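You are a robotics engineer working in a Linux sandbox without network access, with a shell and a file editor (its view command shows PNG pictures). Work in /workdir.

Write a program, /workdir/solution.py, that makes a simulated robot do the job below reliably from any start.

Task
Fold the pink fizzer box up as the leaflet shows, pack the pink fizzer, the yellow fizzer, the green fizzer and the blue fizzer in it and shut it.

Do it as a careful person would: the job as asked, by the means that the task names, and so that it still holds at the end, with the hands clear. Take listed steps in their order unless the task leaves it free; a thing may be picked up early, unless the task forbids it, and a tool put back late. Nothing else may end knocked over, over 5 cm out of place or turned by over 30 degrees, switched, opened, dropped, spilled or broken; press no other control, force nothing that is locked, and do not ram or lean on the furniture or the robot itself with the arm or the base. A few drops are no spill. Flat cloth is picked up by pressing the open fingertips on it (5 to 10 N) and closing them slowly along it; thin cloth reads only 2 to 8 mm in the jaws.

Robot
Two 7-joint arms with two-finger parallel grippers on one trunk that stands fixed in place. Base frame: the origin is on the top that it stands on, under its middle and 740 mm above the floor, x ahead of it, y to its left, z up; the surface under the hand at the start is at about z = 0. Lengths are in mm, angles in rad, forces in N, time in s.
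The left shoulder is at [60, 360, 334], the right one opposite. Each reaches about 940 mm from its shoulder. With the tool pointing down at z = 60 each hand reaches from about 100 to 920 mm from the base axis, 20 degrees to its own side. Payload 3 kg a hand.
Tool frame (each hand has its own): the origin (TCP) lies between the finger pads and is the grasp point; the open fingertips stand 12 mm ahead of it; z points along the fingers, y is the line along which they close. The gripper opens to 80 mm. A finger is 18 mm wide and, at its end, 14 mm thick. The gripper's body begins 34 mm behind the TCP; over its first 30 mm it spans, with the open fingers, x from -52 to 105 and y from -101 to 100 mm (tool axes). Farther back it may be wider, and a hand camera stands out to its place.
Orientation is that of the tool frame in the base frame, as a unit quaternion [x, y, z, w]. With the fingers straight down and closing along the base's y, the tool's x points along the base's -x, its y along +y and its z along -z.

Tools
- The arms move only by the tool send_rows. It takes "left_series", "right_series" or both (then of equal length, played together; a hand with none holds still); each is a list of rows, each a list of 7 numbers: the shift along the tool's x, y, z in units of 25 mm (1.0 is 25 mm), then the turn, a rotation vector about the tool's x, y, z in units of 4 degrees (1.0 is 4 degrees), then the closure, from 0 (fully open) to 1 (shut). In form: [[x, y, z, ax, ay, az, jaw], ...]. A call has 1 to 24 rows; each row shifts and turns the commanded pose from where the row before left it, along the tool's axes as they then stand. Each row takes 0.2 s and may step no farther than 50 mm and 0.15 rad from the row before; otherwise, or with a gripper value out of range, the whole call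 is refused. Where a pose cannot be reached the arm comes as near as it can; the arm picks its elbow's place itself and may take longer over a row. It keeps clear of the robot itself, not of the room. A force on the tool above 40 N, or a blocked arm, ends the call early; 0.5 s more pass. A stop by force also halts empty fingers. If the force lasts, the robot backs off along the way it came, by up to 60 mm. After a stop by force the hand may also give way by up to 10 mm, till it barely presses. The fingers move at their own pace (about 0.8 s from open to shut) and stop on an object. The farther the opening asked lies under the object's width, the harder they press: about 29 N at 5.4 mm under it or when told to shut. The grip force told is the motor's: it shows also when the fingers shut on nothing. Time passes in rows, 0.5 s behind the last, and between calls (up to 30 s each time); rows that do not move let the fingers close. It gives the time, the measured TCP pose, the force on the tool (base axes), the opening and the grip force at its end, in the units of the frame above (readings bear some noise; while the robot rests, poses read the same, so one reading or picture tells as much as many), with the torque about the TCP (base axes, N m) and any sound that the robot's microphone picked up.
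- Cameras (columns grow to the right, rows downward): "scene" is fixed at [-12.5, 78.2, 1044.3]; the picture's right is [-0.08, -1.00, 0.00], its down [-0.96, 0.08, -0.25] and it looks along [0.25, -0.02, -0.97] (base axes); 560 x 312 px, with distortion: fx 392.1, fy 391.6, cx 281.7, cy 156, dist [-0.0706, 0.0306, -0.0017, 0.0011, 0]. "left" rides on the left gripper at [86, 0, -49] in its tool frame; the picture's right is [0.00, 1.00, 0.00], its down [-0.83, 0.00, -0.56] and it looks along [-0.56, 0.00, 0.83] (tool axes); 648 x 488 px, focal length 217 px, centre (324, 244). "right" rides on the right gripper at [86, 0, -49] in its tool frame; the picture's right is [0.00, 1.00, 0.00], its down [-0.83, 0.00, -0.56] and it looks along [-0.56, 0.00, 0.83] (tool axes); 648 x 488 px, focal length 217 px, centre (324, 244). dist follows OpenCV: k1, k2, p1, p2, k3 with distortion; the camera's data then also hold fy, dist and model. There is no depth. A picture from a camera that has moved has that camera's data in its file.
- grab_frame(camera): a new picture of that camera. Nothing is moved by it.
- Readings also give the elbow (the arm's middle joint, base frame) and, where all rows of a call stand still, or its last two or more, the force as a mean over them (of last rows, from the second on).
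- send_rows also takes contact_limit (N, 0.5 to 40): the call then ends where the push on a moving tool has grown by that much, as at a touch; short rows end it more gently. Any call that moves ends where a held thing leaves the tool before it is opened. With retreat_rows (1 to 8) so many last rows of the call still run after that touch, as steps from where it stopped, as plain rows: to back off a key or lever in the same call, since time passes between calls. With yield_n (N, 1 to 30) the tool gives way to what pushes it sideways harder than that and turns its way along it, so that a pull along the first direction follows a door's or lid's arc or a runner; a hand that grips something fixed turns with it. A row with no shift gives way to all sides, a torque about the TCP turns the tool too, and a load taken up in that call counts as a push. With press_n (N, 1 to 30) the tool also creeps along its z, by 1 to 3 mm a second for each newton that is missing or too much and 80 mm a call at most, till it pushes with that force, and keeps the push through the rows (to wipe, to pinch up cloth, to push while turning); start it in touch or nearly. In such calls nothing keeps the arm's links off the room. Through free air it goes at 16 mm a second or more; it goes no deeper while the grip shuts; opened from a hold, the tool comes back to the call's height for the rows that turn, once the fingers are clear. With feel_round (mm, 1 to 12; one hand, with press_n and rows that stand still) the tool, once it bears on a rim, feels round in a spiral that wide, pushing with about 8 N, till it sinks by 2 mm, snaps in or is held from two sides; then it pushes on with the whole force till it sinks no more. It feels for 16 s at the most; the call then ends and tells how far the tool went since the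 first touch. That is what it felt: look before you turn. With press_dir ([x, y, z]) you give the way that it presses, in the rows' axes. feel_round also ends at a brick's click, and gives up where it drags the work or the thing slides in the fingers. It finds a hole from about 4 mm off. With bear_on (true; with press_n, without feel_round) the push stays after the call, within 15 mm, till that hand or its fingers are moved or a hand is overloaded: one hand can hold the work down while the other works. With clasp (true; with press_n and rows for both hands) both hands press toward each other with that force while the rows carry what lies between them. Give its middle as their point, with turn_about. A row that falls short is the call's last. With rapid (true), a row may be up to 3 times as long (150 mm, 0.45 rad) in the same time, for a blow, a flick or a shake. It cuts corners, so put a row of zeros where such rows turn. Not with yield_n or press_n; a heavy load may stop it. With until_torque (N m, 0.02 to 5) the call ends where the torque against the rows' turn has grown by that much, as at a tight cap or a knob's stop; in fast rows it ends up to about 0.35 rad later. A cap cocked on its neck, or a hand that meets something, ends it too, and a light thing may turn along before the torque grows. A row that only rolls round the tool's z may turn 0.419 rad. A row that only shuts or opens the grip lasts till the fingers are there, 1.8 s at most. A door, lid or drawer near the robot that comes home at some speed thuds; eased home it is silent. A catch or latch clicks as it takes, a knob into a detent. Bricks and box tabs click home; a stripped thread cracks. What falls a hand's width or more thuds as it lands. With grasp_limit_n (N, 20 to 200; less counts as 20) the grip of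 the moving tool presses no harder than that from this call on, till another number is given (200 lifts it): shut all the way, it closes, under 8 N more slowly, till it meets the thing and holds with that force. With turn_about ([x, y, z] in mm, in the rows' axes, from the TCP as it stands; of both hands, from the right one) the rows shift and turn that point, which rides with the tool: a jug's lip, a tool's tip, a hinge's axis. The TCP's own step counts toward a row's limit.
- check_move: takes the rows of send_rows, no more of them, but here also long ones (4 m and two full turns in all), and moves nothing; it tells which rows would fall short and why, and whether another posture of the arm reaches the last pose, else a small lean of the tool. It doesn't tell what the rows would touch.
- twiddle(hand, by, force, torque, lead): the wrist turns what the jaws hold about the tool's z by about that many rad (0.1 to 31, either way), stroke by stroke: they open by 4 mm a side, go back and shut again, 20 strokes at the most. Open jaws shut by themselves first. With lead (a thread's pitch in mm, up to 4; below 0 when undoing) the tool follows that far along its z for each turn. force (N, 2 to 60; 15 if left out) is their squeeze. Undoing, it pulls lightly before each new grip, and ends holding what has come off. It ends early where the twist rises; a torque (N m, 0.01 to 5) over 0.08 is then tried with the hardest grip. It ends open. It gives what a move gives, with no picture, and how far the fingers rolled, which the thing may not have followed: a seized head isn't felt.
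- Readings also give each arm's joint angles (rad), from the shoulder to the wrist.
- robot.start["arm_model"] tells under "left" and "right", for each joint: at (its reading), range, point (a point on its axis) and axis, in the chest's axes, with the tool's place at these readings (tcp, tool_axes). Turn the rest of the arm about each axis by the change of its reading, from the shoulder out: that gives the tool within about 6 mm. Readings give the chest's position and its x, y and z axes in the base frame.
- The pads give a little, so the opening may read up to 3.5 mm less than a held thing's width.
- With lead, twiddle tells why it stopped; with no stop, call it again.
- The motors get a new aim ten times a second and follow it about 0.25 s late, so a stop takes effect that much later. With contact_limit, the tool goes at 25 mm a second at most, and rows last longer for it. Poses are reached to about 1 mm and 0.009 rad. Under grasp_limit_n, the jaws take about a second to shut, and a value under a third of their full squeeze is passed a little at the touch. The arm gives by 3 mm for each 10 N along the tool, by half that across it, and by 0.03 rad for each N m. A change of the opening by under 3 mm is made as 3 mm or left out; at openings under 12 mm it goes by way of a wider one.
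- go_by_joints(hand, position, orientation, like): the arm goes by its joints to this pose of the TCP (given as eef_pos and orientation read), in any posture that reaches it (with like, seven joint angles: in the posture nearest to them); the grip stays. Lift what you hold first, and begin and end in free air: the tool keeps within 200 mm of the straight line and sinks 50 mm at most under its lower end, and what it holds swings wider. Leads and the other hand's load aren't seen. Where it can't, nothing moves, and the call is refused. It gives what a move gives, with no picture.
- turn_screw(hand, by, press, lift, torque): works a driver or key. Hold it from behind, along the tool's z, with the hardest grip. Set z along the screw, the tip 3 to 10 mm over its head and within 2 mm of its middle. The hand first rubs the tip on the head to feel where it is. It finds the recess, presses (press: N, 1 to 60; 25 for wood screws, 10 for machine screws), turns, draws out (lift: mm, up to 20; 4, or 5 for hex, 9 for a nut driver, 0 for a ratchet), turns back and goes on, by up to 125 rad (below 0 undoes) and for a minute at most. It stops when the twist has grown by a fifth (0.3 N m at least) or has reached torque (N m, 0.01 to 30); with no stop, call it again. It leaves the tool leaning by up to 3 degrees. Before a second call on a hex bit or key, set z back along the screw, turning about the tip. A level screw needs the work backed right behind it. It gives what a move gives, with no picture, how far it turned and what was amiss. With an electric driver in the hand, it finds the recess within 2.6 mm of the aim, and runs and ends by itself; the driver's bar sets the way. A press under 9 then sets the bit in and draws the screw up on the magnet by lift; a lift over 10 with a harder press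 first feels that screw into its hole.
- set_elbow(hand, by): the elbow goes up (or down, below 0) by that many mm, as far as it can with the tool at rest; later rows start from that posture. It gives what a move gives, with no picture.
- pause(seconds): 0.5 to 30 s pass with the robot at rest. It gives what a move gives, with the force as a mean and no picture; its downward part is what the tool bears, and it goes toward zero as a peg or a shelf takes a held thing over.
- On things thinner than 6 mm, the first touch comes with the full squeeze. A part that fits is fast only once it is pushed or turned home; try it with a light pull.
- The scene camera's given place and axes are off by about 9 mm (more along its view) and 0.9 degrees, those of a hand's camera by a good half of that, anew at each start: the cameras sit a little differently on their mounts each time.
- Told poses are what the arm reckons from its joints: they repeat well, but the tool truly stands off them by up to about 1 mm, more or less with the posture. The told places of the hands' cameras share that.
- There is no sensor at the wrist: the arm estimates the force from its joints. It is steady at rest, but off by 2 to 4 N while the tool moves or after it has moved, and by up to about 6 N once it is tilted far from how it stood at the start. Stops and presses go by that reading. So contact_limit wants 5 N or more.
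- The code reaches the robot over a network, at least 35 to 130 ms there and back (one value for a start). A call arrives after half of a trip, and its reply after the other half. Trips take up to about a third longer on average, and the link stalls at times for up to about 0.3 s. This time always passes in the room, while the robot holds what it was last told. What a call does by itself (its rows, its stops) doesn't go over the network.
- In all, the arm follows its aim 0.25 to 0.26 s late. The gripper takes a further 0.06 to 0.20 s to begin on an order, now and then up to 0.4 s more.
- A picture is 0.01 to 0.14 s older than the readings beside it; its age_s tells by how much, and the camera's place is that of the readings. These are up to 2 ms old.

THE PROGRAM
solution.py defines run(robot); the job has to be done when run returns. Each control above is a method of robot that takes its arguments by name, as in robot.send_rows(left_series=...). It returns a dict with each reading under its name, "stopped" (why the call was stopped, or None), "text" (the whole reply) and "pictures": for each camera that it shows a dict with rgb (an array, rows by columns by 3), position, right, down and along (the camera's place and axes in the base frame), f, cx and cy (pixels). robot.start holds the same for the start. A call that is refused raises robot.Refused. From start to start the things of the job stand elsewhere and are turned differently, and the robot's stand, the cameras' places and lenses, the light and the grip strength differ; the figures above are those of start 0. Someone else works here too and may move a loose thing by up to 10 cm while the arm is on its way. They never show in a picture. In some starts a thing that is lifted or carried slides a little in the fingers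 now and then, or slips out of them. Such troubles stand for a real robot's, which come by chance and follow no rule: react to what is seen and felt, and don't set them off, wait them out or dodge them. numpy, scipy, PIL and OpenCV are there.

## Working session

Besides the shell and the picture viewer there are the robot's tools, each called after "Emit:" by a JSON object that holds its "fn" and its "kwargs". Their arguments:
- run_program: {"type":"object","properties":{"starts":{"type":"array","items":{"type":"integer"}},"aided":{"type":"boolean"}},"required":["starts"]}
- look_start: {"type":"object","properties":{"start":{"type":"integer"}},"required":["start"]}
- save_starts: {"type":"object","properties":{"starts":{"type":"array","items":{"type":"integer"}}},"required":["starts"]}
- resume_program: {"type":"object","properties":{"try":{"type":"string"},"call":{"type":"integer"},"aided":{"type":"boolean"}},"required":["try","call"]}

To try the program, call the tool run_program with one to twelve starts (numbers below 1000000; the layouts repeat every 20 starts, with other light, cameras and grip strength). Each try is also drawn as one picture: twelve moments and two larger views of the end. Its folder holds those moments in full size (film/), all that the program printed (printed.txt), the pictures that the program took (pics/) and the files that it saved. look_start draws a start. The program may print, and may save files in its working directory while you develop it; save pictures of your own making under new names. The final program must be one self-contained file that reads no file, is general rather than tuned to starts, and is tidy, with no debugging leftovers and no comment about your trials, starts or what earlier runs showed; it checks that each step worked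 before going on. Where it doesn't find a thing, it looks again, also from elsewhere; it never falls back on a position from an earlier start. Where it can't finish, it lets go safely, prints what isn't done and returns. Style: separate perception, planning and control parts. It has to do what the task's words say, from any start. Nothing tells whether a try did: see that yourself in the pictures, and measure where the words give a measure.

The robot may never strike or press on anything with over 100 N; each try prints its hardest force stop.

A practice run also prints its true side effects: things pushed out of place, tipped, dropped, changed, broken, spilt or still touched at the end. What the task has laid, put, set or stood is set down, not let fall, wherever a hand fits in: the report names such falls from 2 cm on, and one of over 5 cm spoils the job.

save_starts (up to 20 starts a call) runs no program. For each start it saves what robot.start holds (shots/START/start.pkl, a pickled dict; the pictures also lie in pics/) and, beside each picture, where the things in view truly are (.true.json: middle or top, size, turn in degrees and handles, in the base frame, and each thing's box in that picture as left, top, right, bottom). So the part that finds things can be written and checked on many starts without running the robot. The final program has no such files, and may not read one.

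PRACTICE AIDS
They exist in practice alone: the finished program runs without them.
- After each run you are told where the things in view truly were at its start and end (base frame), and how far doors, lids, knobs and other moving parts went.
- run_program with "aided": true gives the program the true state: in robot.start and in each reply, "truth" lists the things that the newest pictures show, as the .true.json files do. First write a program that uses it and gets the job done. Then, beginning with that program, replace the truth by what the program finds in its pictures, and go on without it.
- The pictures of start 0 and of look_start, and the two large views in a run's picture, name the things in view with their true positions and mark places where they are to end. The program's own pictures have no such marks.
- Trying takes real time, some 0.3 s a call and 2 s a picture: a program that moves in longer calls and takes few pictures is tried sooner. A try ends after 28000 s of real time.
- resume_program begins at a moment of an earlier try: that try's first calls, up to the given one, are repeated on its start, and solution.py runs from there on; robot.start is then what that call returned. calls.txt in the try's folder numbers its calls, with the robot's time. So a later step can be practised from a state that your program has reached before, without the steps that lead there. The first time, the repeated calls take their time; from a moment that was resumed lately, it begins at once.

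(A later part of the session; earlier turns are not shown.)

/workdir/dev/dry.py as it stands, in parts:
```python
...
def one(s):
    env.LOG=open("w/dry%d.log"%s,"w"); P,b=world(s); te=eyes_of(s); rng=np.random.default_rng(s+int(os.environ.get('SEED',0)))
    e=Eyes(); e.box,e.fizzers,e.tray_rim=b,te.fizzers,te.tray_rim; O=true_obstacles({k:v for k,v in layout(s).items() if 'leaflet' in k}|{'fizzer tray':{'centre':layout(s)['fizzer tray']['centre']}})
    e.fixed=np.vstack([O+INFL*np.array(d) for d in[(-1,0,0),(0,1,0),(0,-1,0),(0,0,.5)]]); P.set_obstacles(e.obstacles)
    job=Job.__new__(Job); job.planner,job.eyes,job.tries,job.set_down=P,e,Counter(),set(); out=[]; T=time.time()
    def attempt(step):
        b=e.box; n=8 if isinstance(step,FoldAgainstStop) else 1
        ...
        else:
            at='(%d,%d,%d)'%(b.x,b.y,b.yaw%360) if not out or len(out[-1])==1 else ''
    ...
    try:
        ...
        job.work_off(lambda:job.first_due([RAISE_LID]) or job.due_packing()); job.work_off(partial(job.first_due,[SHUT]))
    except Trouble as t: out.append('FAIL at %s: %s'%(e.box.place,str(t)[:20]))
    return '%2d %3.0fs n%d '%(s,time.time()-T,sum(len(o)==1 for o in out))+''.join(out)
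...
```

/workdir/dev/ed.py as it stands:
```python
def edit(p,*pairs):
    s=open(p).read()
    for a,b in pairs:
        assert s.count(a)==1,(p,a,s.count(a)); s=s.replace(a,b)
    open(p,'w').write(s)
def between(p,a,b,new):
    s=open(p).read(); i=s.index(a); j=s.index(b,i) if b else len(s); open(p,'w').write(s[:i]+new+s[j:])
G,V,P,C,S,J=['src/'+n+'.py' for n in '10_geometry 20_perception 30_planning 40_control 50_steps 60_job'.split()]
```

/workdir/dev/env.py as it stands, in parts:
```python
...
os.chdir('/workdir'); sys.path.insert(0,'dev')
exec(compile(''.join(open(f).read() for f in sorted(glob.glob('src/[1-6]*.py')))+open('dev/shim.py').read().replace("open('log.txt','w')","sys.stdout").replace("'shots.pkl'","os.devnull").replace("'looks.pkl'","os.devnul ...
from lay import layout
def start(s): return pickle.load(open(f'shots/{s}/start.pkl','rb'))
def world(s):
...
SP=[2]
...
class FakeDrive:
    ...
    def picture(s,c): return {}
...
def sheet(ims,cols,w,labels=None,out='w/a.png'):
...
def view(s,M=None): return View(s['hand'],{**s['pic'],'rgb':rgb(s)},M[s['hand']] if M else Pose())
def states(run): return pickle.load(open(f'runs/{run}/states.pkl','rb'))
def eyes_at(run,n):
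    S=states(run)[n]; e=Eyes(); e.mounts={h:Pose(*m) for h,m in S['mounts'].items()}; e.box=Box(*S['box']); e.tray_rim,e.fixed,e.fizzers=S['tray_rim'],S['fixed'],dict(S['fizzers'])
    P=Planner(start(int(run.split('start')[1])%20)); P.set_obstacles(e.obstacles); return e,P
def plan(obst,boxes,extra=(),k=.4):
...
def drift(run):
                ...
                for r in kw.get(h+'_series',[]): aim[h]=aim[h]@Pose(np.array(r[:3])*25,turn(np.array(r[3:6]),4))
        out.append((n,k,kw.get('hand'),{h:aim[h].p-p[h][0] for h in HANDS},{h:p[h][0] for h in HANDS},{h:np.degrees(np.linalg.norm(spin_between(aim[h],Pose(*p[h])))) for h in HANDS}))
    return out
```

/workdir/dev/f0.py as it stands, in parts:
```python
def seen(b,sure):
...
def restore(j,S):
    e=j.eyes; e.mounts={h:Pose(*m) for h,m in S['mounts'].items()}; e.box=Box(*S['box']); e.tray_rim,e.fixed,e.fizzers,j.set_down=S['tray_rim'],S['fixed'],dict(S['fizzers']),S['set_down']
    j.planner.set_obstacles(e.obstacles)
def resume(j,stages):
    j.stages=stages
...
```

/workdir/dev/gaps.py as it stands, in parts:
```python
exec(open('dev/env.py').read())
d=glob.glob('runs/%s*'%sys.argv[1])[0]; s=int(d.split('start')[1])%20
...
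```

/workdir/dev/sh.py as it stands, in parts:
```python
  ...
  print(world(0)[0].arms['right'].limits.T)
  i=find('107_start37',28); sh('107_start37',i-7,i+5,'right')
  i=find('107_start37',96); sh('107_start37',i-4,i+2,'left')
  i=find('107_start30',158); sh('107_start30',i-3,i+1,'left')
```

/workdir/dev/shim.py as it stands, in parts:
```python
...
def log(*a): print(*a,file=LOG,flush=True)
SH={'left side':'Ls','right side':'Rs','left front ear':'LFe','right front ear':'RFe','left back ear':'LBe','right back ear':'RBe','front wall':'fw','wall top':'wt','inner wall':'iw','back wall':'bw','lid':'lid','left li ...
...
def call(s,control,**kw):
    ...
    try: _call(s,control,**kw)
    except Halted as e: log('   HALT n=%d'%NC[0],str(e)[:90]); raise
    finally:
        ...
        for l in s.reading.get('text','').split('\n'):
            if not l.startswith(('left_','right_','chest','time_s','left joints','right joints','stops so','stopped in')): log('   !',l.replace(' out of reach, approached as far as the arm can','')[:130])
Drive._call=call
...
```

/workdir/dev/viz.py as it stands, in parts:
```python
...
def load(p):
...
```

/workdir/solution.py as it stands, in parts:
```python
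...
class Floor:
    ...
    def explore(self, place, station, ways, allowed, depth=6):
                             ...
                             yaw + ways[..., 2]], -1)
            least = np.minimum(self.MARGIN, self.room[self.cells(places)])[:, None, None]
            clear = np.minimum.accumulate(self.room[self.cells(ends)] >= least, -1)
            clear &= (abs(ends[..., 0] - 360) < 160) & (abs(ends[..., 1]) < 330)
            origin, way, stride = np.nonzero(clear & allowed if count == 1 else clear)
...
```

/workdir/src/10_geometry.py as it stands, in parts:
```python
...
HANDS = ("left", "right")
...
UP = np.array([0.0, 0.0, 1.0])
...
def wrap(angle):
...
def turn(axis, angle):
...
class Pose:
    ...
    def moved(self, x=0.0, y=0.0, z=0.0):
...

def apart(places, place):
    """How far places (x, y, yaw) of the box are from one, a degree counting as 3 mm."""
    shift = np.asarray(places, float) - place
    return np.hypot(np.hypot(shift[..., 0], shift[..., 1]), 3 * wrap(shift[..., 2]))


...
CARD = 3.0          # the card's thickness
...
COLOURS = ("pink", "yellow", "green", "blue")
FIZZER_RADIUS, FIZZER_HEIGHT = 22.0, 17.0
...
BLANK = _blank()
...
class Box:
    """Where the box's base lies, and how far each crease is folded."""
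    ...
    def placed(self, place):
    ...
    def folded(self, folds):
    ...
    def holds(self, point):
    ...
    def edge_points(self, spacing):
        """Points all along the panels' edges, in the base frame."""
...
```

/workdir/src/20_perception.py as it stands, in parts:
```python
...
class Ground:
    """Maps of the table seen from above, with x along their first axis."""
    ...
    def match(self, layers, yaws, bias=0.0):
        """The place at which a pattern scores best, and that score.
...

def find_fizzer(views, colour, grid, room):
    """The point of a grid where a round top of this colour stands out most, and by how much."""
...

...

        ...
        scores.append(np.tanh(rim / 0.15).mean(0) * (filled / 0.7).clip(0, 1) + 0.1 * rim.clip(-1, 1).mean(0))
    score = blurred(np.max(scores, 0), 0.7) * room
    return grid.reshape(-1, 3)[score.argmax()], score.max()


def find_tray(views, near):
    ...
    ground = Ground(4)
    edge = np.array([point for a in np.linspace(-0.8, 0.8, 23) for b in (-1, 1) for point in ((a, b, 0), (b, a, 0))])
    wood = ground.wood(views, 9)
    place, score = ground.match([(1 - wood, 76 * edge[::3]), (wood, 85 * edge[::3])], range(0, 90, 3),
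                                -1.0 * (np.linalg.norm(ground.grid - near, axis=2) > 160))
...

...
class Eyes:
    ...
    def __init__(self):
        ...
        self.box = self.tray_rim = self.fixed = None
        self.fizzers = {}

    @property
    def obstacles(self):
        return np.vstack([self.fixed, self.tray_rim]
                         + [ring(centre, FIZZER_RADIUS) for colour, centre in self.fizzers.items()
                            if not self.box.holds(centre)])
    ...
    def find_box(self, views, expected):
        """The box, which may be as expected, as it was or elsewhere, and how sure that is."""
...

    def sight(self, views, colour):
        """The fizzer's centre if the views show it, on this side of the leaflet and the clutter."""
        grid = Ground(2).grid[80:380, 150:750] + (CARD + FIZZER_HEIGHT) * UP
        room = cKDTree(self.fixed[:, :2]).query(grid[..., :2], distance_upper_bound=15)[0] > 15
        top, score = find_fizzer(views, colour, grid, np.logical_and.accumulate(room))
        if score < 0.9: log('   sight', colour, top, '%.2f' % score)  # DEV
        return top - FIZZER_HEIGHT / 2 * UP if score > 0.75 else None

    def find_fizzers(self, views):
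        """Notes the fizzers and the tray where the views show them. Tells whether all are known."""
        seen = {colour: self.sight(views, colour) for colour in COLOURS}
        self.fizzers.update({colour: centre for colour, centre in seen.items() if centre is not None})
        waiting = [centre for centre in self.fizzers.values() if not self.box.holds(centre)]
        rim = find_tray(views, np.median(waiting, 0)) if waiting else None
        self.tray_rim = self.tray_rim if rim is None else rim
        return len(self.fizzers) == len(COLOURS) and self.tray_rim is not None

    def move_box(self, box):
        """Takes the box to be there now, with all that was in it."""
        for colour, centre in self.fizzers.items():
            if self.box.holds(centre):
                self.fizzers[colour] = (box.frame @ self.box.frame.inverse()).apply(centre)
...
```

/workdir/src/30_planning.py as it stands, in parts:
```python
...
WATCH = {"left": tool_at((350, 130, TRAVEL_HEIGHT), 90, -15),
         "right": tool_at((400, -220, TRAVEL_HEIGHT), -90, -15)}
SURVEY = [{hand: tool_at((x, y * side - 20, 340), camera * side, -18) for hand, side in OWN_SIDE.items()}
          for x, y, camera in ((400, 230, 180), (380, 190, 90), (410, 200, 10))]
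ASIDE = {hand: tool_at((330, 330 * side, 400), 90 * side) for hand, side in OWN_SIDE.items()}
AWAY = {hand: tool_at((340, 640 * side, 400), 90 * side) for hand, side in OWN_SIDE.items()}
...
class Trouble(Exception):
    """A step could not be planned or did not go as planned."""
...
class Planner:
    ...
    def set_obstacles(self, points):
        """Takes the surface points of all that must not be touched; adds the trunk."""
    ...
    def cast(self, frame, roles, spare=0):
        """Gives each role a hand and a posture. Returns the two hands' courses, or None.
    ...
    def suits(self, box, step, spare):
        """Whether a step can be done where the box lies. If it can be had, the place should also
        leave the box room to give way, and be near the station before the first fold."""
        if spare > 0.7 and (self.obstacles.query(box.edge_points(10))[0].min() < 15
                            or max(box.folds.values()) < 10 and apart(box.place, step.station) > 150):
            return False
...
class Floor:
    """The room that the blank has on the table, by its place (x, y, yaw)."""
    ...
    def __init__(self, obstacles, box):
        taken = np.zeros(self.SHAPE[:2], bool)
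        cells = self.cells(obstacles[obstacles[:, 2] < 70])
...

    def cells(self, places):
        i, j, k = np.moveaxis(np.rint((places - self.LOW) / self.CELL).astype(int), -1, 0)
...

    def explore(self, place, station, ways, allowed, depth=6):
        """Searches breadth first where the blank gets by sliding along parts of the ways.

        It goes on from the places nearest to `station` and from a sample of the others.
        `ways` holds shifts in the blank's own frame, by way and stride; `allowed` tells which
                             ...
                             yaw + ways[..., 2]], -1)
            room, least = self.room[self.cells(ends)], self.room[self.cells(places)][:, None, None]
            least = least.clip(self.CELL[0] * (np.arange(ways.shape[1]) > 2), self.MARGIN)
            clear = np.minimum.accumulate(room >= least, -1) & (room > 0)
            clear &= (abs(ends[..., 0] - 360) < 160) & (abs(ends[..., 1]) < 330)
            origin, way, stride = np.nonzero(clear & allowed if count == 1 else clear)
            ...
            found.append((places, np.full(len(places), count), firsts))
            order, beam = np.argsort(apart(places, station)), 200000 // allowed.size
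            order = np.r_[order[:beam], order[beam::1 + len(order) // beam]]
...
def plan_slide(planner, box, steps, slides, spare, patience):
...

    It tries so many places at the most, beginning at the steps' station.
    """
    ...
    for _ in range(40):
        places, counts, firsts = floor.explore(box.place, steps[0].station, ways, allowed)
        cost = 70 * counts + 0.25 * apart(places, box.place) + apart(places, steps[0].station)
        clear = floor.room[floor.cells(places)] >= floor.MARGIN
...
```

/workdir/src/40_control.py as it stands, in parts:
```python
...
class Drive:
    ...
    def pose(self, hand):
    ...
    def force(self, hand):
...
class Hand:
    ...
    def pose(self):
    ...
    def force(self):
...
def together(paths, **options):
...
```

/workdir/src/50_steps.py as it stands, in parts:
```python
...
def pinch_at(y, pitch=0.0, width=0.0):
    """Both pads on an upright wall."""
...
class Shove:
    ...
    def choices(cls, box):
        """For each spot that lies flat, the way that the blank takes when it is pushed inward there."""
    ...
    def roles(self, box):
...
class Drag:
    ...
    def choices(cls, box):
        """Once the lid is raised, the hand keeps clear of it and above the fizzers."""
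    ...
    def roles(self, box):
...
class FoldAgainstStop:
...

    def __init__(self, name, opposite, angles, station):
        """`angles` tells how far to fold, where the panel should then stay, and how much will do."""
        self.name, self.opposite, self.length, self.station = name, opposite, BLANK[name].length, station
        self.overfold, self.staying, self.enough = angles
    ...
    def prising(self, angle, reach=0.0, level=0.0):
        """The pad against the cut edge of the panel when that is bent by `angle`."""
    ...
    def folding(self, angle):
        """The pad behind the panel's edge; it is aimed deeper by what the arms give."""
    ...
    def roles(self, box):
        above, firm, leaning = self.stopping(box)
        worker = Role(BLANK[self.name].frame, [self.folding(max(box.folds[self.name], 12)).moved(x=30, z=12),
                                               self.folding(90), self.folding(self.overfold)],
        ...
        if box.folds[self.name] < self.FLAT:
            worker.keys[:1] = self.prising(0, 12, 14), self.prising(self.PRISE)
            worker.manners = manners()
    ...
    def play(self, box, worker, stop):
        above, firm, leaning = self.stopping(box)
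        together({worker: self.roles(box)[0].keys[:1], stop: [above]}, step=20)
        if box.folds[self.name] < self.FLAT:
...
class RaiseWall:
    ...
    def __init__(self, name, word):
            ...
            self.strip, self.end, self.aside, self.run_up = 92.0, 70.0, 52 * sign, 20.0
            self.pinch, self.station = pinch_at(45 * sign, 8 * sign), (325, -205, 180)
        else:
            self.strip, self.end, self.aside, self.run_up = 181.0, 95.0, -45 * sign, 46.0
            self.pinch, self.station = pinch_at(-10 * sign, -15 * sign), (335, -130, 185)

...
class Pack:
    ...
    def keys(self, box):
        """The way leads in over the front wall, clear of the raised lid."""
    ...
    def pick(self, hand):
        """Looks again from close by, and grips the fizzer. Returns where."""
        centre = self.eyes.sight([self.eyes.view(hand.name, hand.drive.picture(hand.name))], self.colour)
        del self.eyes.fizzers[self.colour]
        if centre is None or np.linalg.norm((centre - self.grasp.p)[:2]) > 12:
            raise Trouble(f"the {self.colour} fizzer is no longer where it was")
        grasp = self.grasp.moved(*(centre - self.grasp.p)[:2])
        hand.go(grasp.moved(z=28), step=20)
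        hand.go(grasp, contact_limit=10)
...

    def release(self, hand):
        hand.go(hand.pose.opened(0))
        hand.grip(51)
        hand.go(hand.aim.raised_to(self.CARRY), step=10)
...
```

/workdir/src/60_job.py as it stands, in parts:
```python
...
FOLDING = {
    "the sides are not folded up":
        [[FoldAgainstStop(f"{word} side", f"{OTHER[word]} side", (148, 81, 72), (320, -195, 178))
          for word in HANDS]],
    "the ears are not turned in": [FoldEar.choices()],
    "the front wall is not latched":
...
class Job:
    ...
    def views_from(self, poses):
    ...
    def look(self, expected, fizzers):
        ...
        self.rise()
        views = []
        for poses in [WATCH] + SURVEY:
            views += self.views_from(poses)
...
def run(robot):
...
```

```bash
cd /workdir; cat > dev/t.py <<'E'
exec(open('dev/ed.py').read())
edit(S,("[self.folding(max(box.folds[self.name], 12)).moved(x=30, z=12),","[self.folding(max(box.folds[self.name], 12)).moved(x=30),"),
 ("worker.keys[:1] = self.prising(0, 12, 14),","worker.keys[:1] = self.prising(0, 12, 2),"),
 ("together({worker: self.roles(box)[0].keys[:1], stop","together({worker: [self.roles(box)[0].keys[0].moved(z=12)], stop"),
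 ('''        centre = self.eyes.sight([self.eyes.view(hand.name, hand.drive.picture(hand.name))], self.colour)
        del self.eyes.fizzers[self.colour]
        if centre is None or np.linalg.norm((centre - self.grasp.p)[:2]) > 12:
            raise Trouble(f"the {self.colour} fizzer is no longer where it was")
        grasp = self.grasp.moved(*(centre - self.grasp.p)[:2])
''','''        self.eyes.unsure.add(self.colour)
        self.eyes.sight([self.eyes.view(hand.name, hand.drive.picture(hand.name))], self.colour)
        shift = (self.eyes.fizzers[self.colour] - self.grasp.p)[:2]
        if self.colour in self.eyes.unsure or np.linalg.norm(shift) > 12:
            raise Trouble(f"the {self.colour} fizzer is no longer where it was")
        self.eyes.unsure.add(self.colour)
        grasp = self.grasp.moved(*shift)
'''),('''    def release(self, hand):
''','''    def release(self, hand):
        self.eyes.fizzers[self.colour] = hand.pose.p
'''))
edit(V,("        self.fizzers = {}\n","        self.fizzers = {}\n        self.unsure = set(COLOURS)      # the fizzers that have to be seen again\n"))
between(V,"    def sight(self","        waiting = [",'''    def sight(self, views, colour):
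        """Notes a fizzer's centre if the views show it, on this side of the leaflet and the clutter.

        Less evidence will do near the place in the box where it is thought to lie.
        """
        grid = Ground(2).grid[80:380, 150:750] + (CARD + FIZZER_HEIGHT) * UP
        room = cKDTree(self.fixed[:, :2]).query(grid[..., :2], distance_upper_bound=15)[0] > 15
        weights = 1.0 * np.logical_and.accumulate(room)
        if colour in self.fizzers and self.box.holds(self.fizzers[colour]):
            weights[np.linalg.norm(grid - self.fizzers[colour], axis=2) < 18] = 1.17
        top, score = find_fizzer(views, colour, grid, weights)
        if score < 0.95 and colour in self.unsure: log('   sight', colour, top, '%.2f' % score)  # DEV
        if score > 0.92:
            self.fizzers[colour] = top - FIZZER_HEIGHT / 2 * UP
            self.unsure.discard(colour)

    def find_fizzers(self, views):
        """Notes the fizzers and the tray where the views show them. Tells whether all are known."""
        for colour in COLOURS:
            self.sight(views, colour)
''')
edit(V,("return len(self.fizzers) == len(COLOURS) and self.tray_rim","return not self.unsure and self.tray_rim"),
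 ("def find_fizzer(views, colour, grid, room):","def find_fizzer(views, colour, grid, weights):"),("0.7) * room","0.7) * weights"),
 ('''    edge = np.array([point for a in np.linspace(-0.8, 0.8, 23) for b in (-1, 1) for point in ((a, b, 0), (b, a, 0))])
    wood = ground.wood(views, 9)
    place, score = ground.match([(1 - wood, 76 * edge[::3]), (wood, 85 * edge[::3])], range(0, 90, 3),''',
 '''    edge = np.array([point for a in np.linspace(-1, 1, 29) for b in (-1, 1) for point in ((a, b, 0), (b, a, 0))])
    wood, straight = ground.wood(views, 9), edge[12:-12:3]
    place, score = ground.match([(1 - wood, 76 * straight), (wood, 85 * straight)], range(0, 90, 3),'''),
 ('''        return np.vstack([self.fixed, self.tray_rim]
''','''        tray = np.linspace(self.tray_rim, self.tray_rim.mean(0), 5, endpoint=False)
        return np.vstack([self.fixed, *tray]
'''))
between(J,"        views = []\n        for poses in [WATCH] + SURVEY:","    def attempt",'''        views, found = [], False
        for poses in (WATCH, *SURVEY, ASIDE, AWAY):
            views += self.views_from(poses)
            if not found:
                box, sureness = self.eyes.find_box(views, expected)
                seen(box, sureness)  # DEV
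                found = sureness > (0.88 if len(views) < 8 else 0.65)
                if found:
                    self.eyes.move_box(box)
            if found and (not fizzers or self.eyes.find_fizzers(views)):
                self.planner.set_obstacles(self.eyes.obstacles)
                return
        raise Trouble(f"{'a fizzer' if found else 'the box'} was not found again")

''')
edit('dev/shim.py',("for h in HANDS}))\n","for h in HANDS},{h:s.force(h) for h in HANDS},NC[0]))\n"),("str(e)[:90]); raise","str(e).replace(' out of reach, approached as far as the arm can','')[:100],*[s.force(h).round().astype(int) for h in HANDS if 'force' in str(e)]); raise"),
 ("'stops so','stopped in')","'stops so','stopped in','left hand','right hand')"))
edit('dev/f0.py',("    j.planner.set_obstacles(e.obstacles)\n","    e.unsure=set(); j.planner.set_obstacles(e.obstacles)\n"))
edit('dev/env.py',("    P=Planner(start(int(run.split('start')[1])%20)); P.set","    e.unsure=set(); P=Planner(start(int(run.split('start')[1])%20)); P.set"))
E
python3 dev/t.py; cd dev; V=1 python3 dry.py "range(20)" 5 | sort -n
```

```text
 0  56s n15 ssss(309,-197,7)Ls! s(303,-200,356)Rs Ls RFe d(318,-197,69)RBe d(347,-170,81)LFe LBe d(353,-183,78)fw d(394,-169,91)Ro fl dd(325,-1,173)Lw Rw d(330,-6,174)Lw d(336,-120,180)bw d(335,-82,179)Pa Pa Pa Pa d(304,-113,190)Sh 
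 1  53s n6 s(236,-128,2)Ls! sssssFAIL at [ 254.4 -190.6   20. ]: no place was found w
 2  26s n14 sss(303,-172,176)Ls s(294,-187,178)Rs dd(313,-191,179)Ls RFe LBe d(318,-156,189)RBe d(331,-165,187)LFe fw d(352,-198,176)Ro d(361,-17,177)Rw Lw Rw dd(369,-34,190)fl d(339,-110,178)bw d(322,-72,190)Pa Pa Pa Pa Sh 
 3  14s n7 (323,-66,196)Ls ss(298,-190,180)Rs Ls RFe LBe d(304,-170,191)LFe d(316,-159,189)RBe fw d(345,-201,173)Ro d(361,-23,174)Lw Rw Lw d(352,-50,194)fl bw Pa Pa Pa Pa Sh 
 4  14s n8 (332,-112,158)Rs s(341,-120,169)Ls Rs RFe LBe d(331,-169,185)RBe LFe fw d(345,-192,176)Ro d(356,-13,176)Lw Rw Lw d(367,-38,191)fl d(322,-114,179)bw d(342,-78,192)Pa Pa Pa Pa d(312,-96,191)Sh 
 5  39s n15 sssssss(314,-179,174)Ls Rs Ls d(323,-157,183)RFe LBe d(322,-171,188)RBe d(322,-183,191)LFe fw d(346,-201,177)Ro d(274,-33,177)Rw d(340,5,176)Lw Rw dd(354,-166,190)fl bw FAIL at [ 344.3 -162.8 -172.6]: no place was found w
 6   4s n0 FAIL at [234. -74. 157.]: no place was found w
 7  21s n11 s(328,-187,178)Ls Rs d(310,-188,178)Ls RFe LBe d(311,-162,189)RBe d(321,-176,189)LFe fw d(342,-208,176)Ro d(353,-10,176)Lw Rw Lw dd(371,-53,190)fl d(286,-123,190)bw d(344,-78,189)Pa Pa Pa Pa d(318,-82,198)Sh 
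 8  20s n9 (352,-74,193)Ls s(313,-93,177)Rs d(307,-158,179)Ls RFe LBe d(314,-147,190)RBe LFe d(320,-189,178)fw Ro d(327,-9,178)Lw Rw Lw d(302,-160,201)fl! d(312,-137,187)bw d(343,-96,193)Pa Pa Pa Pa d(308,-102,194)Sh 
 9   5s n0 (286,-79,140)Rs! FAIL at [279.6 -77.1 135.6]: no place was found w
10  23s n14 sss(285,-113,202)Ls s(309,-191,188)Rs d(324,-199,175)Ls RFe LBe d(318,-159,185)LFe d(319,-171,190)RBe fw d(347,-189,174)Ro d(365,-11,174)Lw d(329,0,178)Rw Lw dd(381,-71,187)fl d(353,-128,176)bw d(334,-79,191)Pa Pa Pa Pa Sh 
11  12s n6 s(333,-170,187)Ls Rs Ls RFe RBe LFe LBe fw d(351,-215,177)Ro d(362,-17,177)Rw Lw Rw d(366,-42,191)fl d(321,-136,183)bw d(341,-93,191)Pa Pa Pa Pa Sh 
12  26s n12 ss(319,-117,188)Ls Rs Ls RFe LBe d(310,-138,191)RBe LFe d(319,-186,182)fw dd(350,-211,173)Ro d(375,-15,172)Lw Rw d(329,6,178)Lw d(364,-26,192)fl d(334,-117,177)bw d(334,-79,190)Pa Pa Pa Pa d(313,-94,197)Sh 
13  18s n9 (327,-59,171)Rs s(330,-179,174)Ls Rs RFe LBe d(326,-172,188)RBe LFe fw dd(340,-188,177)Ro d(350,-9,177)Lw Rw Lw dd(384,-18,190)fl d(367,-115,174)bw Pa Pa Pa Pa d(311,-82,194)Sh 
14  22s n10 ss(305,-128,183)Ls s(310,-174,176)Rs Ls RFe LBe d(313,-157,189)RBe LFe fw d(335,-189,176)Ro d(345,-29,177)Lw Rw Lw d(348,-52,193)fl d(324,-114,179)bw d(342,-79,191)Pa Pa Pa Pa d(306,-108,197)Sh 
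15  40s n16 sssssss(312,-184,178)Ls sss(298,-238,177)Rs d(321,-207,178)Ls RFe LBe d(325,-156,185)LFe RBe fw d(347,-190,174)Ro d(366,-12,174)Lw Rw Lw d(283,-130,208)fl bw Pa Pa! Pa Pa d(298,-92,193)Sh 
16  22s n10 s(319,-112,169)Rs s(311,-186,175)Ls Rs d(307,-152,190)RFe RBe LFe LBe fw d(347,-207,169)Ro d(291,-16,170)Rw d(325,-4,178)Lw Rw d(375,-57,186)fl d(315,-119,183)bw d(351,-83,189)Pa Pa Pa Pa d(325,-87,199)Sh 
17   4s n0 FAIL at [ 325. -126.  110.]: no place was found w
18   4s n0 FAIL at [ 308. -162. -124.]: no place was found w
19  15s n2 s(260,-111,200)Ls s(291,-216,184)Rs FAIL at [ 294.6 -223.1  186.2]: no place was found w
```

```bash
cd /workdir; for s in 6 17 18 9; do echo $s; wc -l w/dry$s.log; tail -3 w/dry$s.log; done; tail -3 w/dry19.log w/dry5.log; cat > dev/t.py <<'E'
from env import *
ims=[]
for s in (0,1,5,6,9,17,18,19,15):
    P,b=world(s); ims.append(plan(P.obstacles.data,[b])[20:,70:530])
sheet(ims,3,460,(0,1,5,6,9,17,18,19,15))
E
python3 dev/t.py
```

```text
6
1 w/dry6.log
look t=0 n=0 box=234,-74,2/157/0
17
1 w/dry17.log
look t=0 n=0 box=325,-126,2/110/0
18
1 w/dry18.log
look t=0 n=0 box=308,-162,2/-124/0
9
2 w/dry9.log
look t=0 n=0 box=286,-79,2/140/0
   slide 6 15 to [ 325.6 -191.9  177.6] in 2 tested 1tail: option used in invalid context -- 3
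```

View /workdir/w/a.png

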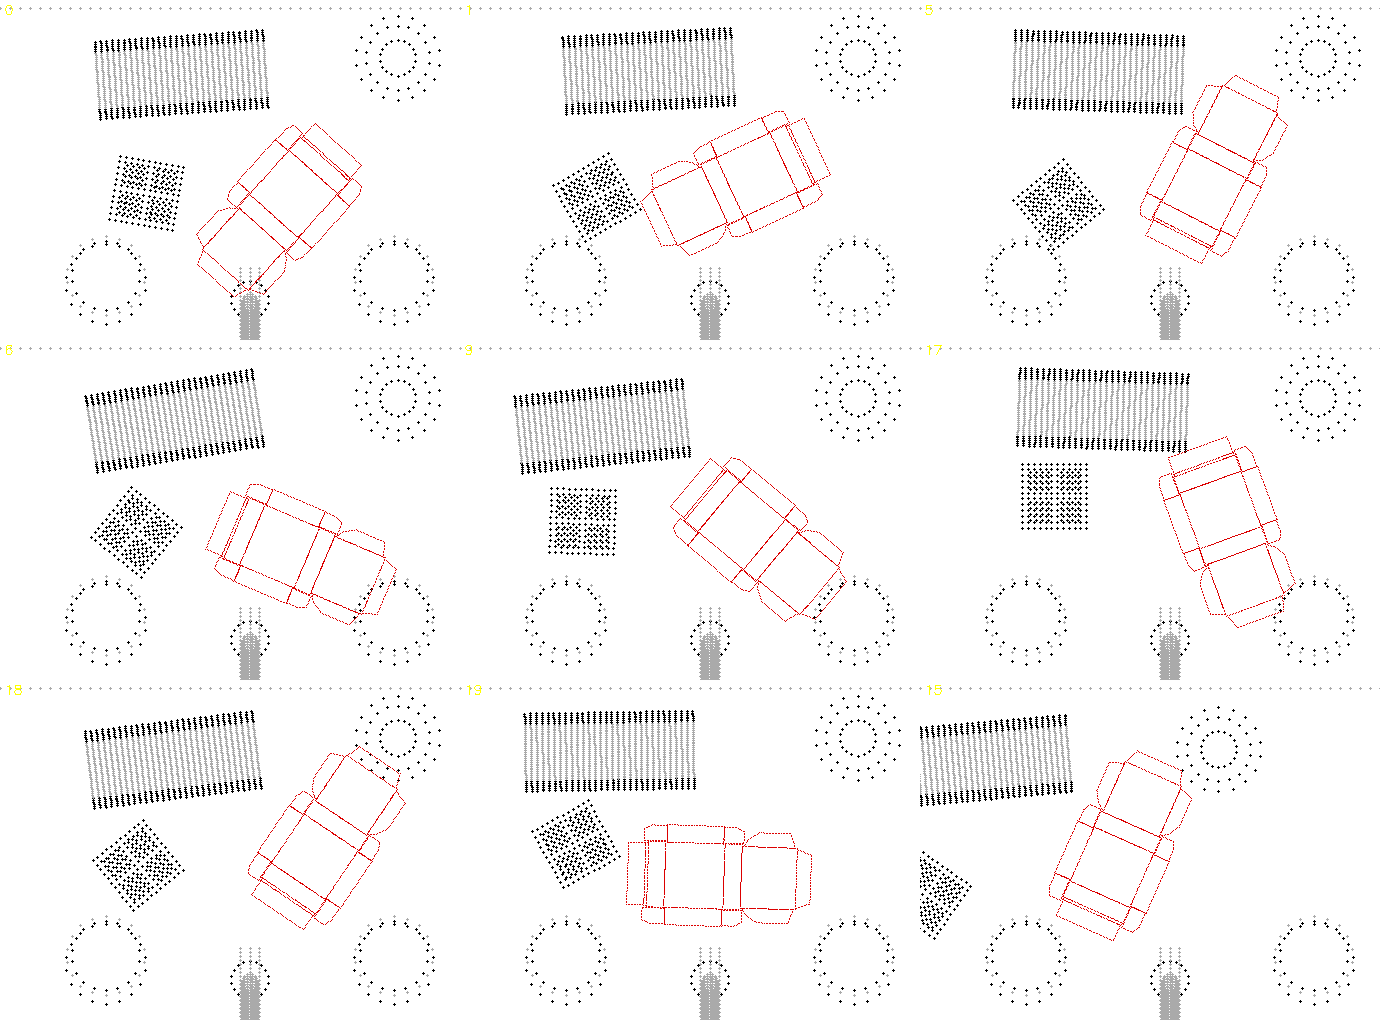

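```bash
cd /workdir; cat > dev/t.py <<'E'
exec(open('dev/ed.py').read())
edit(P,('''            room, least = self.room[self.cells(ends)], self.room[self.cells(places)][:, None, None]
            least = least.clip(self.CELL[0] * (np.arange(ways.shape[1]) > 2), self.MARGIN)
            clear = np.minimum.accumulate(room >= least, -1) & (room > 0)
''','''            least = np.minimum(self.MARGIN, self.room[self.cells(places)])[:, None, None]
            clear = np.minimum.accumulate(self.room[self.cells(ends)] >= least, -1)
'''))
between(P,"        taken = np.zeros(self.SHAPE[:2], bool)","    def cells",'''        """What the blank covers already doesn't count as taken."""
        points = box.placed((0, 0, 0)).edge_points(25)
        covers = [np.unique(np.rint(points @ turn(UP, yaw)[:2].T / self.CELL[0]).astype(np.int32), axis=0)
                  for yaw in range(0, 360, self.CELL[2])]
        free = np.ones(self.SHAPE[:2], np.uint8)
        free[self.cells(obstacles[obstacles[:, 2] < 70])[:2]] = 0
        i, j, k = self.cells(box.place)
        cv2.fillConvexPoly(free, cv2.convexHull(np.int32(covers[k][:, ::-1] + (j, i))), 1)
        distance = np.pad(ndimage.distance_transform_edt(free) * self.CELL[0], 32)
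        self.room = np.dstack([np.min([distance[i:i + self.SHAPE[0], j:j + self.SHAPE[1]] for i, j in cover + 32], 0)
                               for cover in covers])

''')
E
python3 dev/t.py; cat > dev/t.py <<'E'
from env import *
P,b=world(19); SP[0]=0
P.set_obstacles(np.array([(730,y,z) for y in range(-700,700,25) for z in range(0,600,25)],float))
L,R=FOLDING["the sides are not folded up"][0]
from multiprocessing import Pool
def cell(a):
    c=Box(*a); best=-1
    for sp in (0,.8,1.4):
        ok=lambda s,f:P.cast(c.frame,s.roles(c.folded(f)),sp) is not None
        if any(ok(A,{}) and ok(B,{A.name:21}) and ok(A,{A.name:21,B.name:81}) for A,B in((L,R),(R,L))): best+=1
        else: break
    return '.012'[best+1]
ys=range(0,-301,-30)
with Pool(2) as p:
    yaws=(160,170,180,190,200,-20,-10,0,10,20); print('   ',*['%-11d'%y for y in yaws])
    for x in range(400,259,-20): print(x,*[''.join(p.map(cell,[(x,y,yaw) for y in ys])) for yaw in yaws])
E
time python3 dev/t.py; cp dev/t.py dev/sidemap.py
```

```text
    160         170         180         190         200         -20         -10         0           10          20         
400 01222.0.010 22210002221 1121..100.. 222........ 02......... 01222.0.010 22210002221 1121..100.. 222........ 02.........
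380 22220100112 222010.222. 022001110.. 22......... 21......... 22220100112 222010.222. 022001110.. 22......... 21.........
360 22.11210012 ...0000222. ..100.22... .2.0.0..... 2.......... 22.11210012 ...0000222. ..100.22... .2.0.0..... 2..........
340 2....2222.0 ....121220. ...00120... .200000.... 2.......... 2....2222.0 ....121220. ...00120... .200000.... 2..........
320 .....02222. ....11120.. ...10121... .01.000.... ........... .....02222. ....11120.. ...10121... .01.000.... ...........
300 .....02000. ....22220.. ...00120... .0.0110.... ........... .....02000. ....22220.. ...00120... .0.0110.... ...........
280 .....0..... .....1..... ....012.... ...01...... ...00...... .....0..... .....1..... ....012.... ...01...... ...00......
260 ........... ........... ........... ........... ........... ........... ........... ........... ........... ...........
real	2m5.894s
user	3m52.982s
sys	0m1.106s
```

```bash
cd /workdir; sed -e 's/yaws=(160,170,180,190,200,-20,-10,0,10,20)/yaws=(35,50,65,80,95,110,125,140,150)/' -e 's/range(0,-301,-30)/range(150,-301,-45)/' -e 's/range(400,259,-20)/range(460,239,-40)/' dev/sidemap.py > dev/t.py; time python3 dev/t.py
```

```text
    35          50          65          80          95          110         125         140         150        
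460 2.22....... .222....... 222220...00 2.222222222 22222222222 00222222222 ...202.2... ....2222.12 ...022.2000
420 .12........ 222........ 2220....... .22220...00 02222222222 ...02222222 ....22222.2 ....022.212 .....220101
380 222........ 22......... 221........ 2220....... ...022..... .....222222 .....222222 .....222222 .....222221
340 22......... 22......... .2......... ........... ........... ........... ......22..0 ......22222 ....0101222
300 ........... ........... ........... ........... ........... ........... ........... ........... ...........
260 ........... ........... ........... ........... ........... ........... ........... ........... ...........
real	0m48.839s
user	1m28.470s
sys	0m1.259s
```

```bash
cd /workdir; cat > dev/t.py <<'E'
from env import *
L,R=FOLDING["the sides are not folded up"][0]
from multiprocessing import Pool
def cell(a):
    c=Box(*a); best=-1
    if P.obstacles.query(c.edge_points(10))[0].min()<14: return ' '
    for sp in (0,.8,1.4):
        ok=lambda s,f:P.cast(c.frame,s.roles(c.folded(f)),sp) is not None
        if any(ok(A,{}) and ok(B,{A.name:21}) for A,B in((L,R),(R,L))): best+=1
        else: break
    return '.012'[best+1]
ys=range(90,-301,-30); ims=[]
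for run in ('107_start40','107_start45'):
  e,P=eyes_at(run,min(states(run))); print(run,e.box.place)
  with Pool(2) as p:
    for yaws in ((110,125,140,155,170,185,200,215,230),(-70,-55,-40,-25,-10,5,20,35,50)):
      print('   ',*['%-14d'%y for y in yaws],sep='|')
      for x in range(430,259,-30): print(x,*[''.join(p.map(cell,[(x,y,yaw) for y in ys])) for yaw in yaws],sep='|')
for run in ('107_start40','107_start41','107_start45','107_start37','107_start55','107_start30'):
  e,P=eyes_at(run,min(states(run))); ims.append(plan(P.obstacles.data,[e.box])[20:,70:560])
sheet(ims,3,460)
E
time python3 dev/t.py
```

```text
107_start40 [ 264.2 -108.3  408.1]
   |110           |125           |140           |155           |170           |185           |200           |215           |230           
430|              |            ..|            ..|           ...|           ...|           ...|           ...|           ...|              
400|              |              |           ...|           ...|           1..|          0...|           ...|         .....|         .....
370|              |              |              |          2...|           .0.|          0...|         .....|        ......|        ......
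340|              |              |              |            ..|         1220.|     ...22....|      ........|       .......|       .......
310|              |              |              |              |    ...1 220..|    ...012....|    ..........|     .........|      ....... 
280|              |    .         |    .         |              |    ..        |    ...221....|    ..........|    ......... |     .......  
   |-70           |-55           |-40           |-25           |-10           |5             |20            |35            |50            
430|              |              |              |              |              |              |             .|           ...|          ....
400|              |            ..|              |              |              |              |          ....|         .....|         .....
370|           000|             .|              |              |              |            ..|         .....|        ......|        ......
340|           ...|             0|              |              |             .|        22....|        ......|       .......|       .......
310|              |              |              |              |          20..|        12....|        ......|       .......|      .  .... 
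280|              |              |              |              |        1..   |        21....|        ......|      .  .... |           .  
107_start45 [274.3 -84.8 243.1]
   |110           |125           |140           |155           |170           |185           |200           |215           |230           
430|          .   |          . ..|           ...|           ...|          ....|           ...|          ....|          ....|              
400|              |              |          ....|          ....|          11..|           ...|          ....|         .....|         .....
370|              |              |              |          2...|          2.0.|         00...|         .....|        ......|        ......
340|              |              |              |            ..|         1220.|        22....|      ........|      ........|       .......
310|              |              |              |              |   ....1 220..|   ....112....|   ...........|     .........|      ....... 
280|              |              |   ..         |   .          |    ..        |   ....221....|   ...........|    ......... |    ........  
   |-70           |-55           |-40           |-25           |-10           |5             |20            |35            |50            
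430|              |              |             .|              |              |              |             .|          ....|         .....
400|              |           ...|             .|              |              |             .|          ....|         .....|         .....
370|          0000|            ..|             .|              |              |             .|         .....|        ......|        ......
340|          ....|             0|             .|              |             .|        22....|       .......|       .......|       .......
310|           .  |              |              |              |            ..|       112....|       .......|       .......|      .  .... 
280|              |              |              |              |       .1..   |        21....|        ......|         .... |           .  
real	0m40.250s
user	1m5.787s
sys	0m0.377s
```

View /workdir/w/a.png

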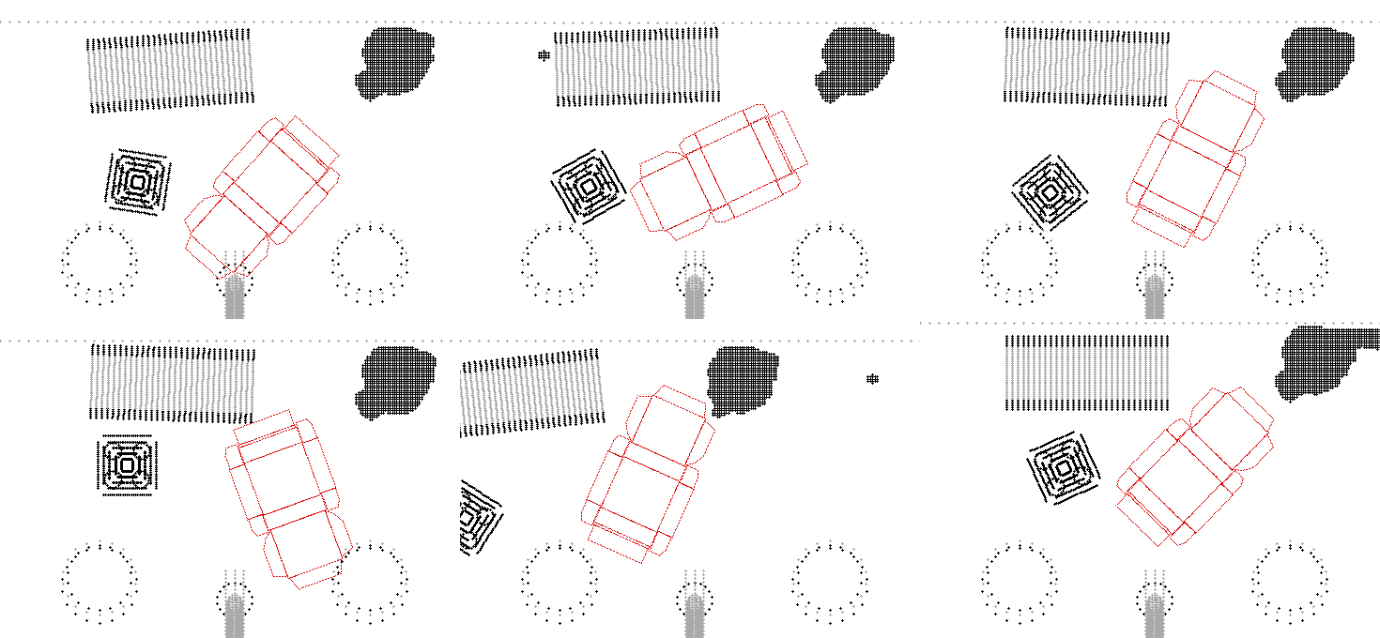

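```bash
cd /workdir; cat > dev/t.py <<'E'
exec(open('dev/ed.py').read())
import re
edit(G,('''def apart(places, place):
    """How far places (x, y, yaw) of the box are from one, a degree counting as 3 mm."""
    shift = np.asarray(places, float) - place
    return np.hypot(np.hypot(shift[..., 0], shift[..., 1]), 3 * wrap(shift[..., 2]))''',
'''def apart(places, *others):
    """How far places (x, y, yaw) of the box are from the nearest of some others; a degree counts as 3 mm."""
    shift = np.asarray(places, float)[..., None, :] - others
    return np.hypot(np.hypot(shift[..., 0], shift[..., 1]), 3 * wrap(shift[..., 2])).min(-1)'''))
s=open(P).read()
s=s.replace("apart(box.place, step.station)","apart(box.place, *step.stations)").replace("def explore(self, place, station,","def explore(self, place, stations,").replace("nearest to `station`","nearest to the `stations`").replace("apart(places, station)","apart(places, *stations)").replace("steps[0].station, ways","steps[0].stations, ways").replace("apart(places, steps[0].station)","apart(places, *steps[0].stations)").replace("the steps' station.","the steps' stations.").replace("near the station","near a station")
open(P,'w').write(s)
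s=open(S).read()
s=re.sub(r"    station = (\(.*\))",r"    stations = [\1]",s)
s=s.replace("angles, station):","angles, *stations):").replace("self.station = name, opposite, BLANK[name].length, station","self.stations = name, opposite, BLANK[name].length, stations")
s=s.replace("self.station = pinch_at(45 * sign, 8 * sign), (325, -205, 180)","self.stations = pinch_at(45 * sign, 8 * sign), [(325, -205, 180)]").replace("self.station = pinch_at(-10 * sign, -15 * sign), (335, -130, 185)","self.stations = pinch_at(-10 * sign, -15 * sign), [(335, -130, 185)]")
open(S,'w').write(s)
edit(J,("(148, 81, 72), (320, -195, 178))","(148, 81, 72), (320, -188, 176), (320, -180, 2))"))
E
python3 dev/t.py; grep -n "station\b" src/*; cd dev; V=1 python3 dry.py "[0,1,5,6,9,15,17,18,19,10]" 5 | sort -n
```

```text
src/30_planning.py:165:        leave the box room to give way, and be near a station before the first fold."""
 0  20s n14 ssss(333,-160,12)Rs Ls d(317,-176,4)Rs RFe LBe d(326,-182,71)RBe d(364,-164,91)LFe d(345,-187,77)fw d(384,-160,88)Ro fl dd(318,0,176)Lw Rw Lw d(309,-148,180)bw d(337,-88,190)Pa Pa Pa Pa d(310,-91,199)Sh 
 1   7s n1 s(236,-128,2)Ls FAIL at [ 226.3 -121.2    3.4]: no place was found w
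 5  26s n15 sssssss(314,-179,174)Ls Rs Ls d(323,-157,183)RFe LBe d(322,-171,188)RBe d(322,-183,191)LFe fw d(346,-201,177)Ro d(274,-33,177)Rw d(340,5,176)Lw Rw dd(354,-166,190)fl bw FAIL at [ 344.3 -162.8 -172.6]: no place was found w
 6  17s n13 ss(307,-158,186)Ls s(316,-170,186)Rs d(325,-188,177)Ls RFe LBe d(323,-154,191)RBe LFe fw d(328,-178,176)Ro d(341,1,176)Lw Rw Lw ddd(360,-60,192)fl d(326,-138,180)bw d(325,-74,191)Pa Pa Pa Pa d(313,-88,199)Sh 
 9  17s n10 sss(331,-185,176)Ls Rs Ls RFe RBe LFe LBe fw d(349,-208,171)Ro d(294,-36,171)Rw d(332,8,179)Lw Rw d(252,-129,220)fl d(317,-138,183)bw d(344,-77,193)Pa Pa Pa Pa d(289,-88,193)Sh 
10  23s n11 sss(311,-104,195)Ls s(327,-195,180)Rs Ls RFe LBe d(320,-167,189)RBe LFe fw d(351,-212,173)Ro d(375,-15,173)Lw Rw Lw d(308,-127,201)fl! dd(359,-133,186)bw d(324,-76,195)Pa Pa Pa Pa Sh 
15   7s n2 ssFAIL at [ 260.5  159.  -106. ]: no place was found w
17  10s n4 ssssFAIL at [234.5 -27.  136.4]: no place was found w
18  19s n13 ss(311,-185,184)Ls Rs d(332,-188,173)Ls RFe LBe d(312,-176,188)LFe d(323,-163,186)RBe fw d(344,-194,174)Ro d(269,4,174)Rw dd(329,2,177)Lw Rw d(295,-201,202)fl d(321,-150,183)bw d(347,-91,193)Pa Pa Pa Pa d(309,-98,193)Sh 
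19  11s n2 s(260,-111,200)Ls s(291,-216,184)Rs FAIL at [ 294.6 -223.1  186.2]: no place was found w
```

```bash
cd /workdir; sed -i "s|    except Trouble as t: out.append(|    except Trouble as t: pickle.dump((e.box.place,e.box.folds,P.obstacles.data),open('w/fail%d.pkl'%s,'wb')); out.append(|" dev/dry.py; (cd dev; python3 dry.py "[1,5,15,17,19]" 5 >/dev/null); cat > dev/fail.py <<'E'
from env import *
ims=[]
for s in eval(sys.argv[1]):
    pl,f,O=pickle.load(open('w/fail%d.pkl'%s,'rb')); P,_=world(s); P.set_obstacles(O); b=Box(*pl,f); ims.append(plan(O,[b])[20:,70:560])
    L=open('w/dry%d.log'%s).readlines(); print(s,pl,{SH[k]:v for k,v in f.items() if v},len(L),L[-1].strip()); F=Floor(O,b); print('  room',F.room[F.cells(b.place)])
    for K in (Drag,Shove):
        sl=K.choices(b); spots={x.spot:replace(x,way=np.zeros((1,3))) for x in sl}; ok=[k for k,x in spots.items() if P.cast(b.frame,x.roles(b))]
        print('  ',K.__name__,len(spots),[k if isinstance(k,str) else tuple(k.p[:2].astype(int).tolist()) for k in ok])
        sl=[x for x in sl if x.spot in ok]
        if sl:
            ways=np.array([x.way for x in sl]); pl_,c,fi=F.explore(b.place,[(320,-188,176),(320,-180,2)],ways,np.ones(ways.shape[:2],bool)); print('     reach',np.bincount(c), len(c) and pl_[apart(pl_,(320,-188,176),(320,-180,2)).argmin()])
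sheet(ims,3,460)
E
python3 dev/fail.py "[1,5,15,17,19]"
```

```text
1 [ 226.3 -121.2    3.4] {'Ls': 21.0} 2 slide 3 9 to [ 233.8 -135.5    1.3] in 1 tested 10
  room 14.142135623730951
   Drag 0 []
   Shove 17 [(125, -55), (125, -15), (125, 20), (125, 54), (123, 88), (123, -92), (112, 178), (112, 220), (0, -167), (45, -170), (99, -128), (-112, 220), (-45, 290), (-45, -170)]
     reach [ 0  6 15 12  5] [ 244.1 -154.3   -4.3]
5 [ 344.3 -162.8 -172.6] {'fw': 90, 'wt': 86, 'iw': 94, 'bw': 41, 'lid': 8, 'fl': 62, 'Rs': 90, 'RFe': 90, 'RBe': 90, 'Rw': 88, 'Ls': 90, 'LFe': 90, 'LBe': 90, 'Lw': 88} 17 slide 20 2 to [ 353.7 -166.5 -169.1] in 1 tested 26
  room 64.03124237432849
   Drag 2 ['left side', 'right side']
     reach [   0  397 2140 1181  881   52   38] [ 322.8 -181.4 -356.1]
   Shove 0 []
15 [ 260.5  159.  -106. ] {} 3 slide 5 1 to [ 298.2 -142.4  -11. ] in 4 tested 1
  room 20.0
   Drag 0 []
   Shove 24 [(125, -55), (125, -15), (125, 20), (125, 54), (123, 88), (123, -92), (112, 178), (112, 220), (0, 290), (45, 290), (0, -167), (45, -170), (99, -128), (-125, -55), (-125, -15), (-125, 20), (-125, 54), (-123, 88), (-45, 290)]
     reach [ 0 14 15 10  5 12 23] [291.3 -45.  -48.7]
17 [234.5 -27.  136.4] {} 5 slide 11 1 to [ 309.4 -183.8    5.2] in 6 tested 14
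  room 20.0
   Drag 0 []
   Shove 24 [(125, -55), (125, -15), (125, 20), (123, -92), (0, -167), (45, -170), (99, -128), (-125, -55), (-125, -15), (-125, 20), (-125, 54), (-123, 88), (-123, -92), (-112, 178), (-45, -170), (-99, -128)]
     reach [0 3] [241.4 -33.9 134.1]
19 [ 294.6 -223.1  186.2] {'Rs': 81, 'Ls': 21.0} 4 slide 13 9 to [ 285.6 -211.7  182.8] in 1 tested 2
  room 50.0
   Drag 1 []
   Shove 10 [(0, -167), (45, -170), (-112, 178), (-112, 220), (-45, 290), (-45, -170)]
     reach [ 0 29 84 55 29 33 19] [ 296.  -196.1  180.5]
```

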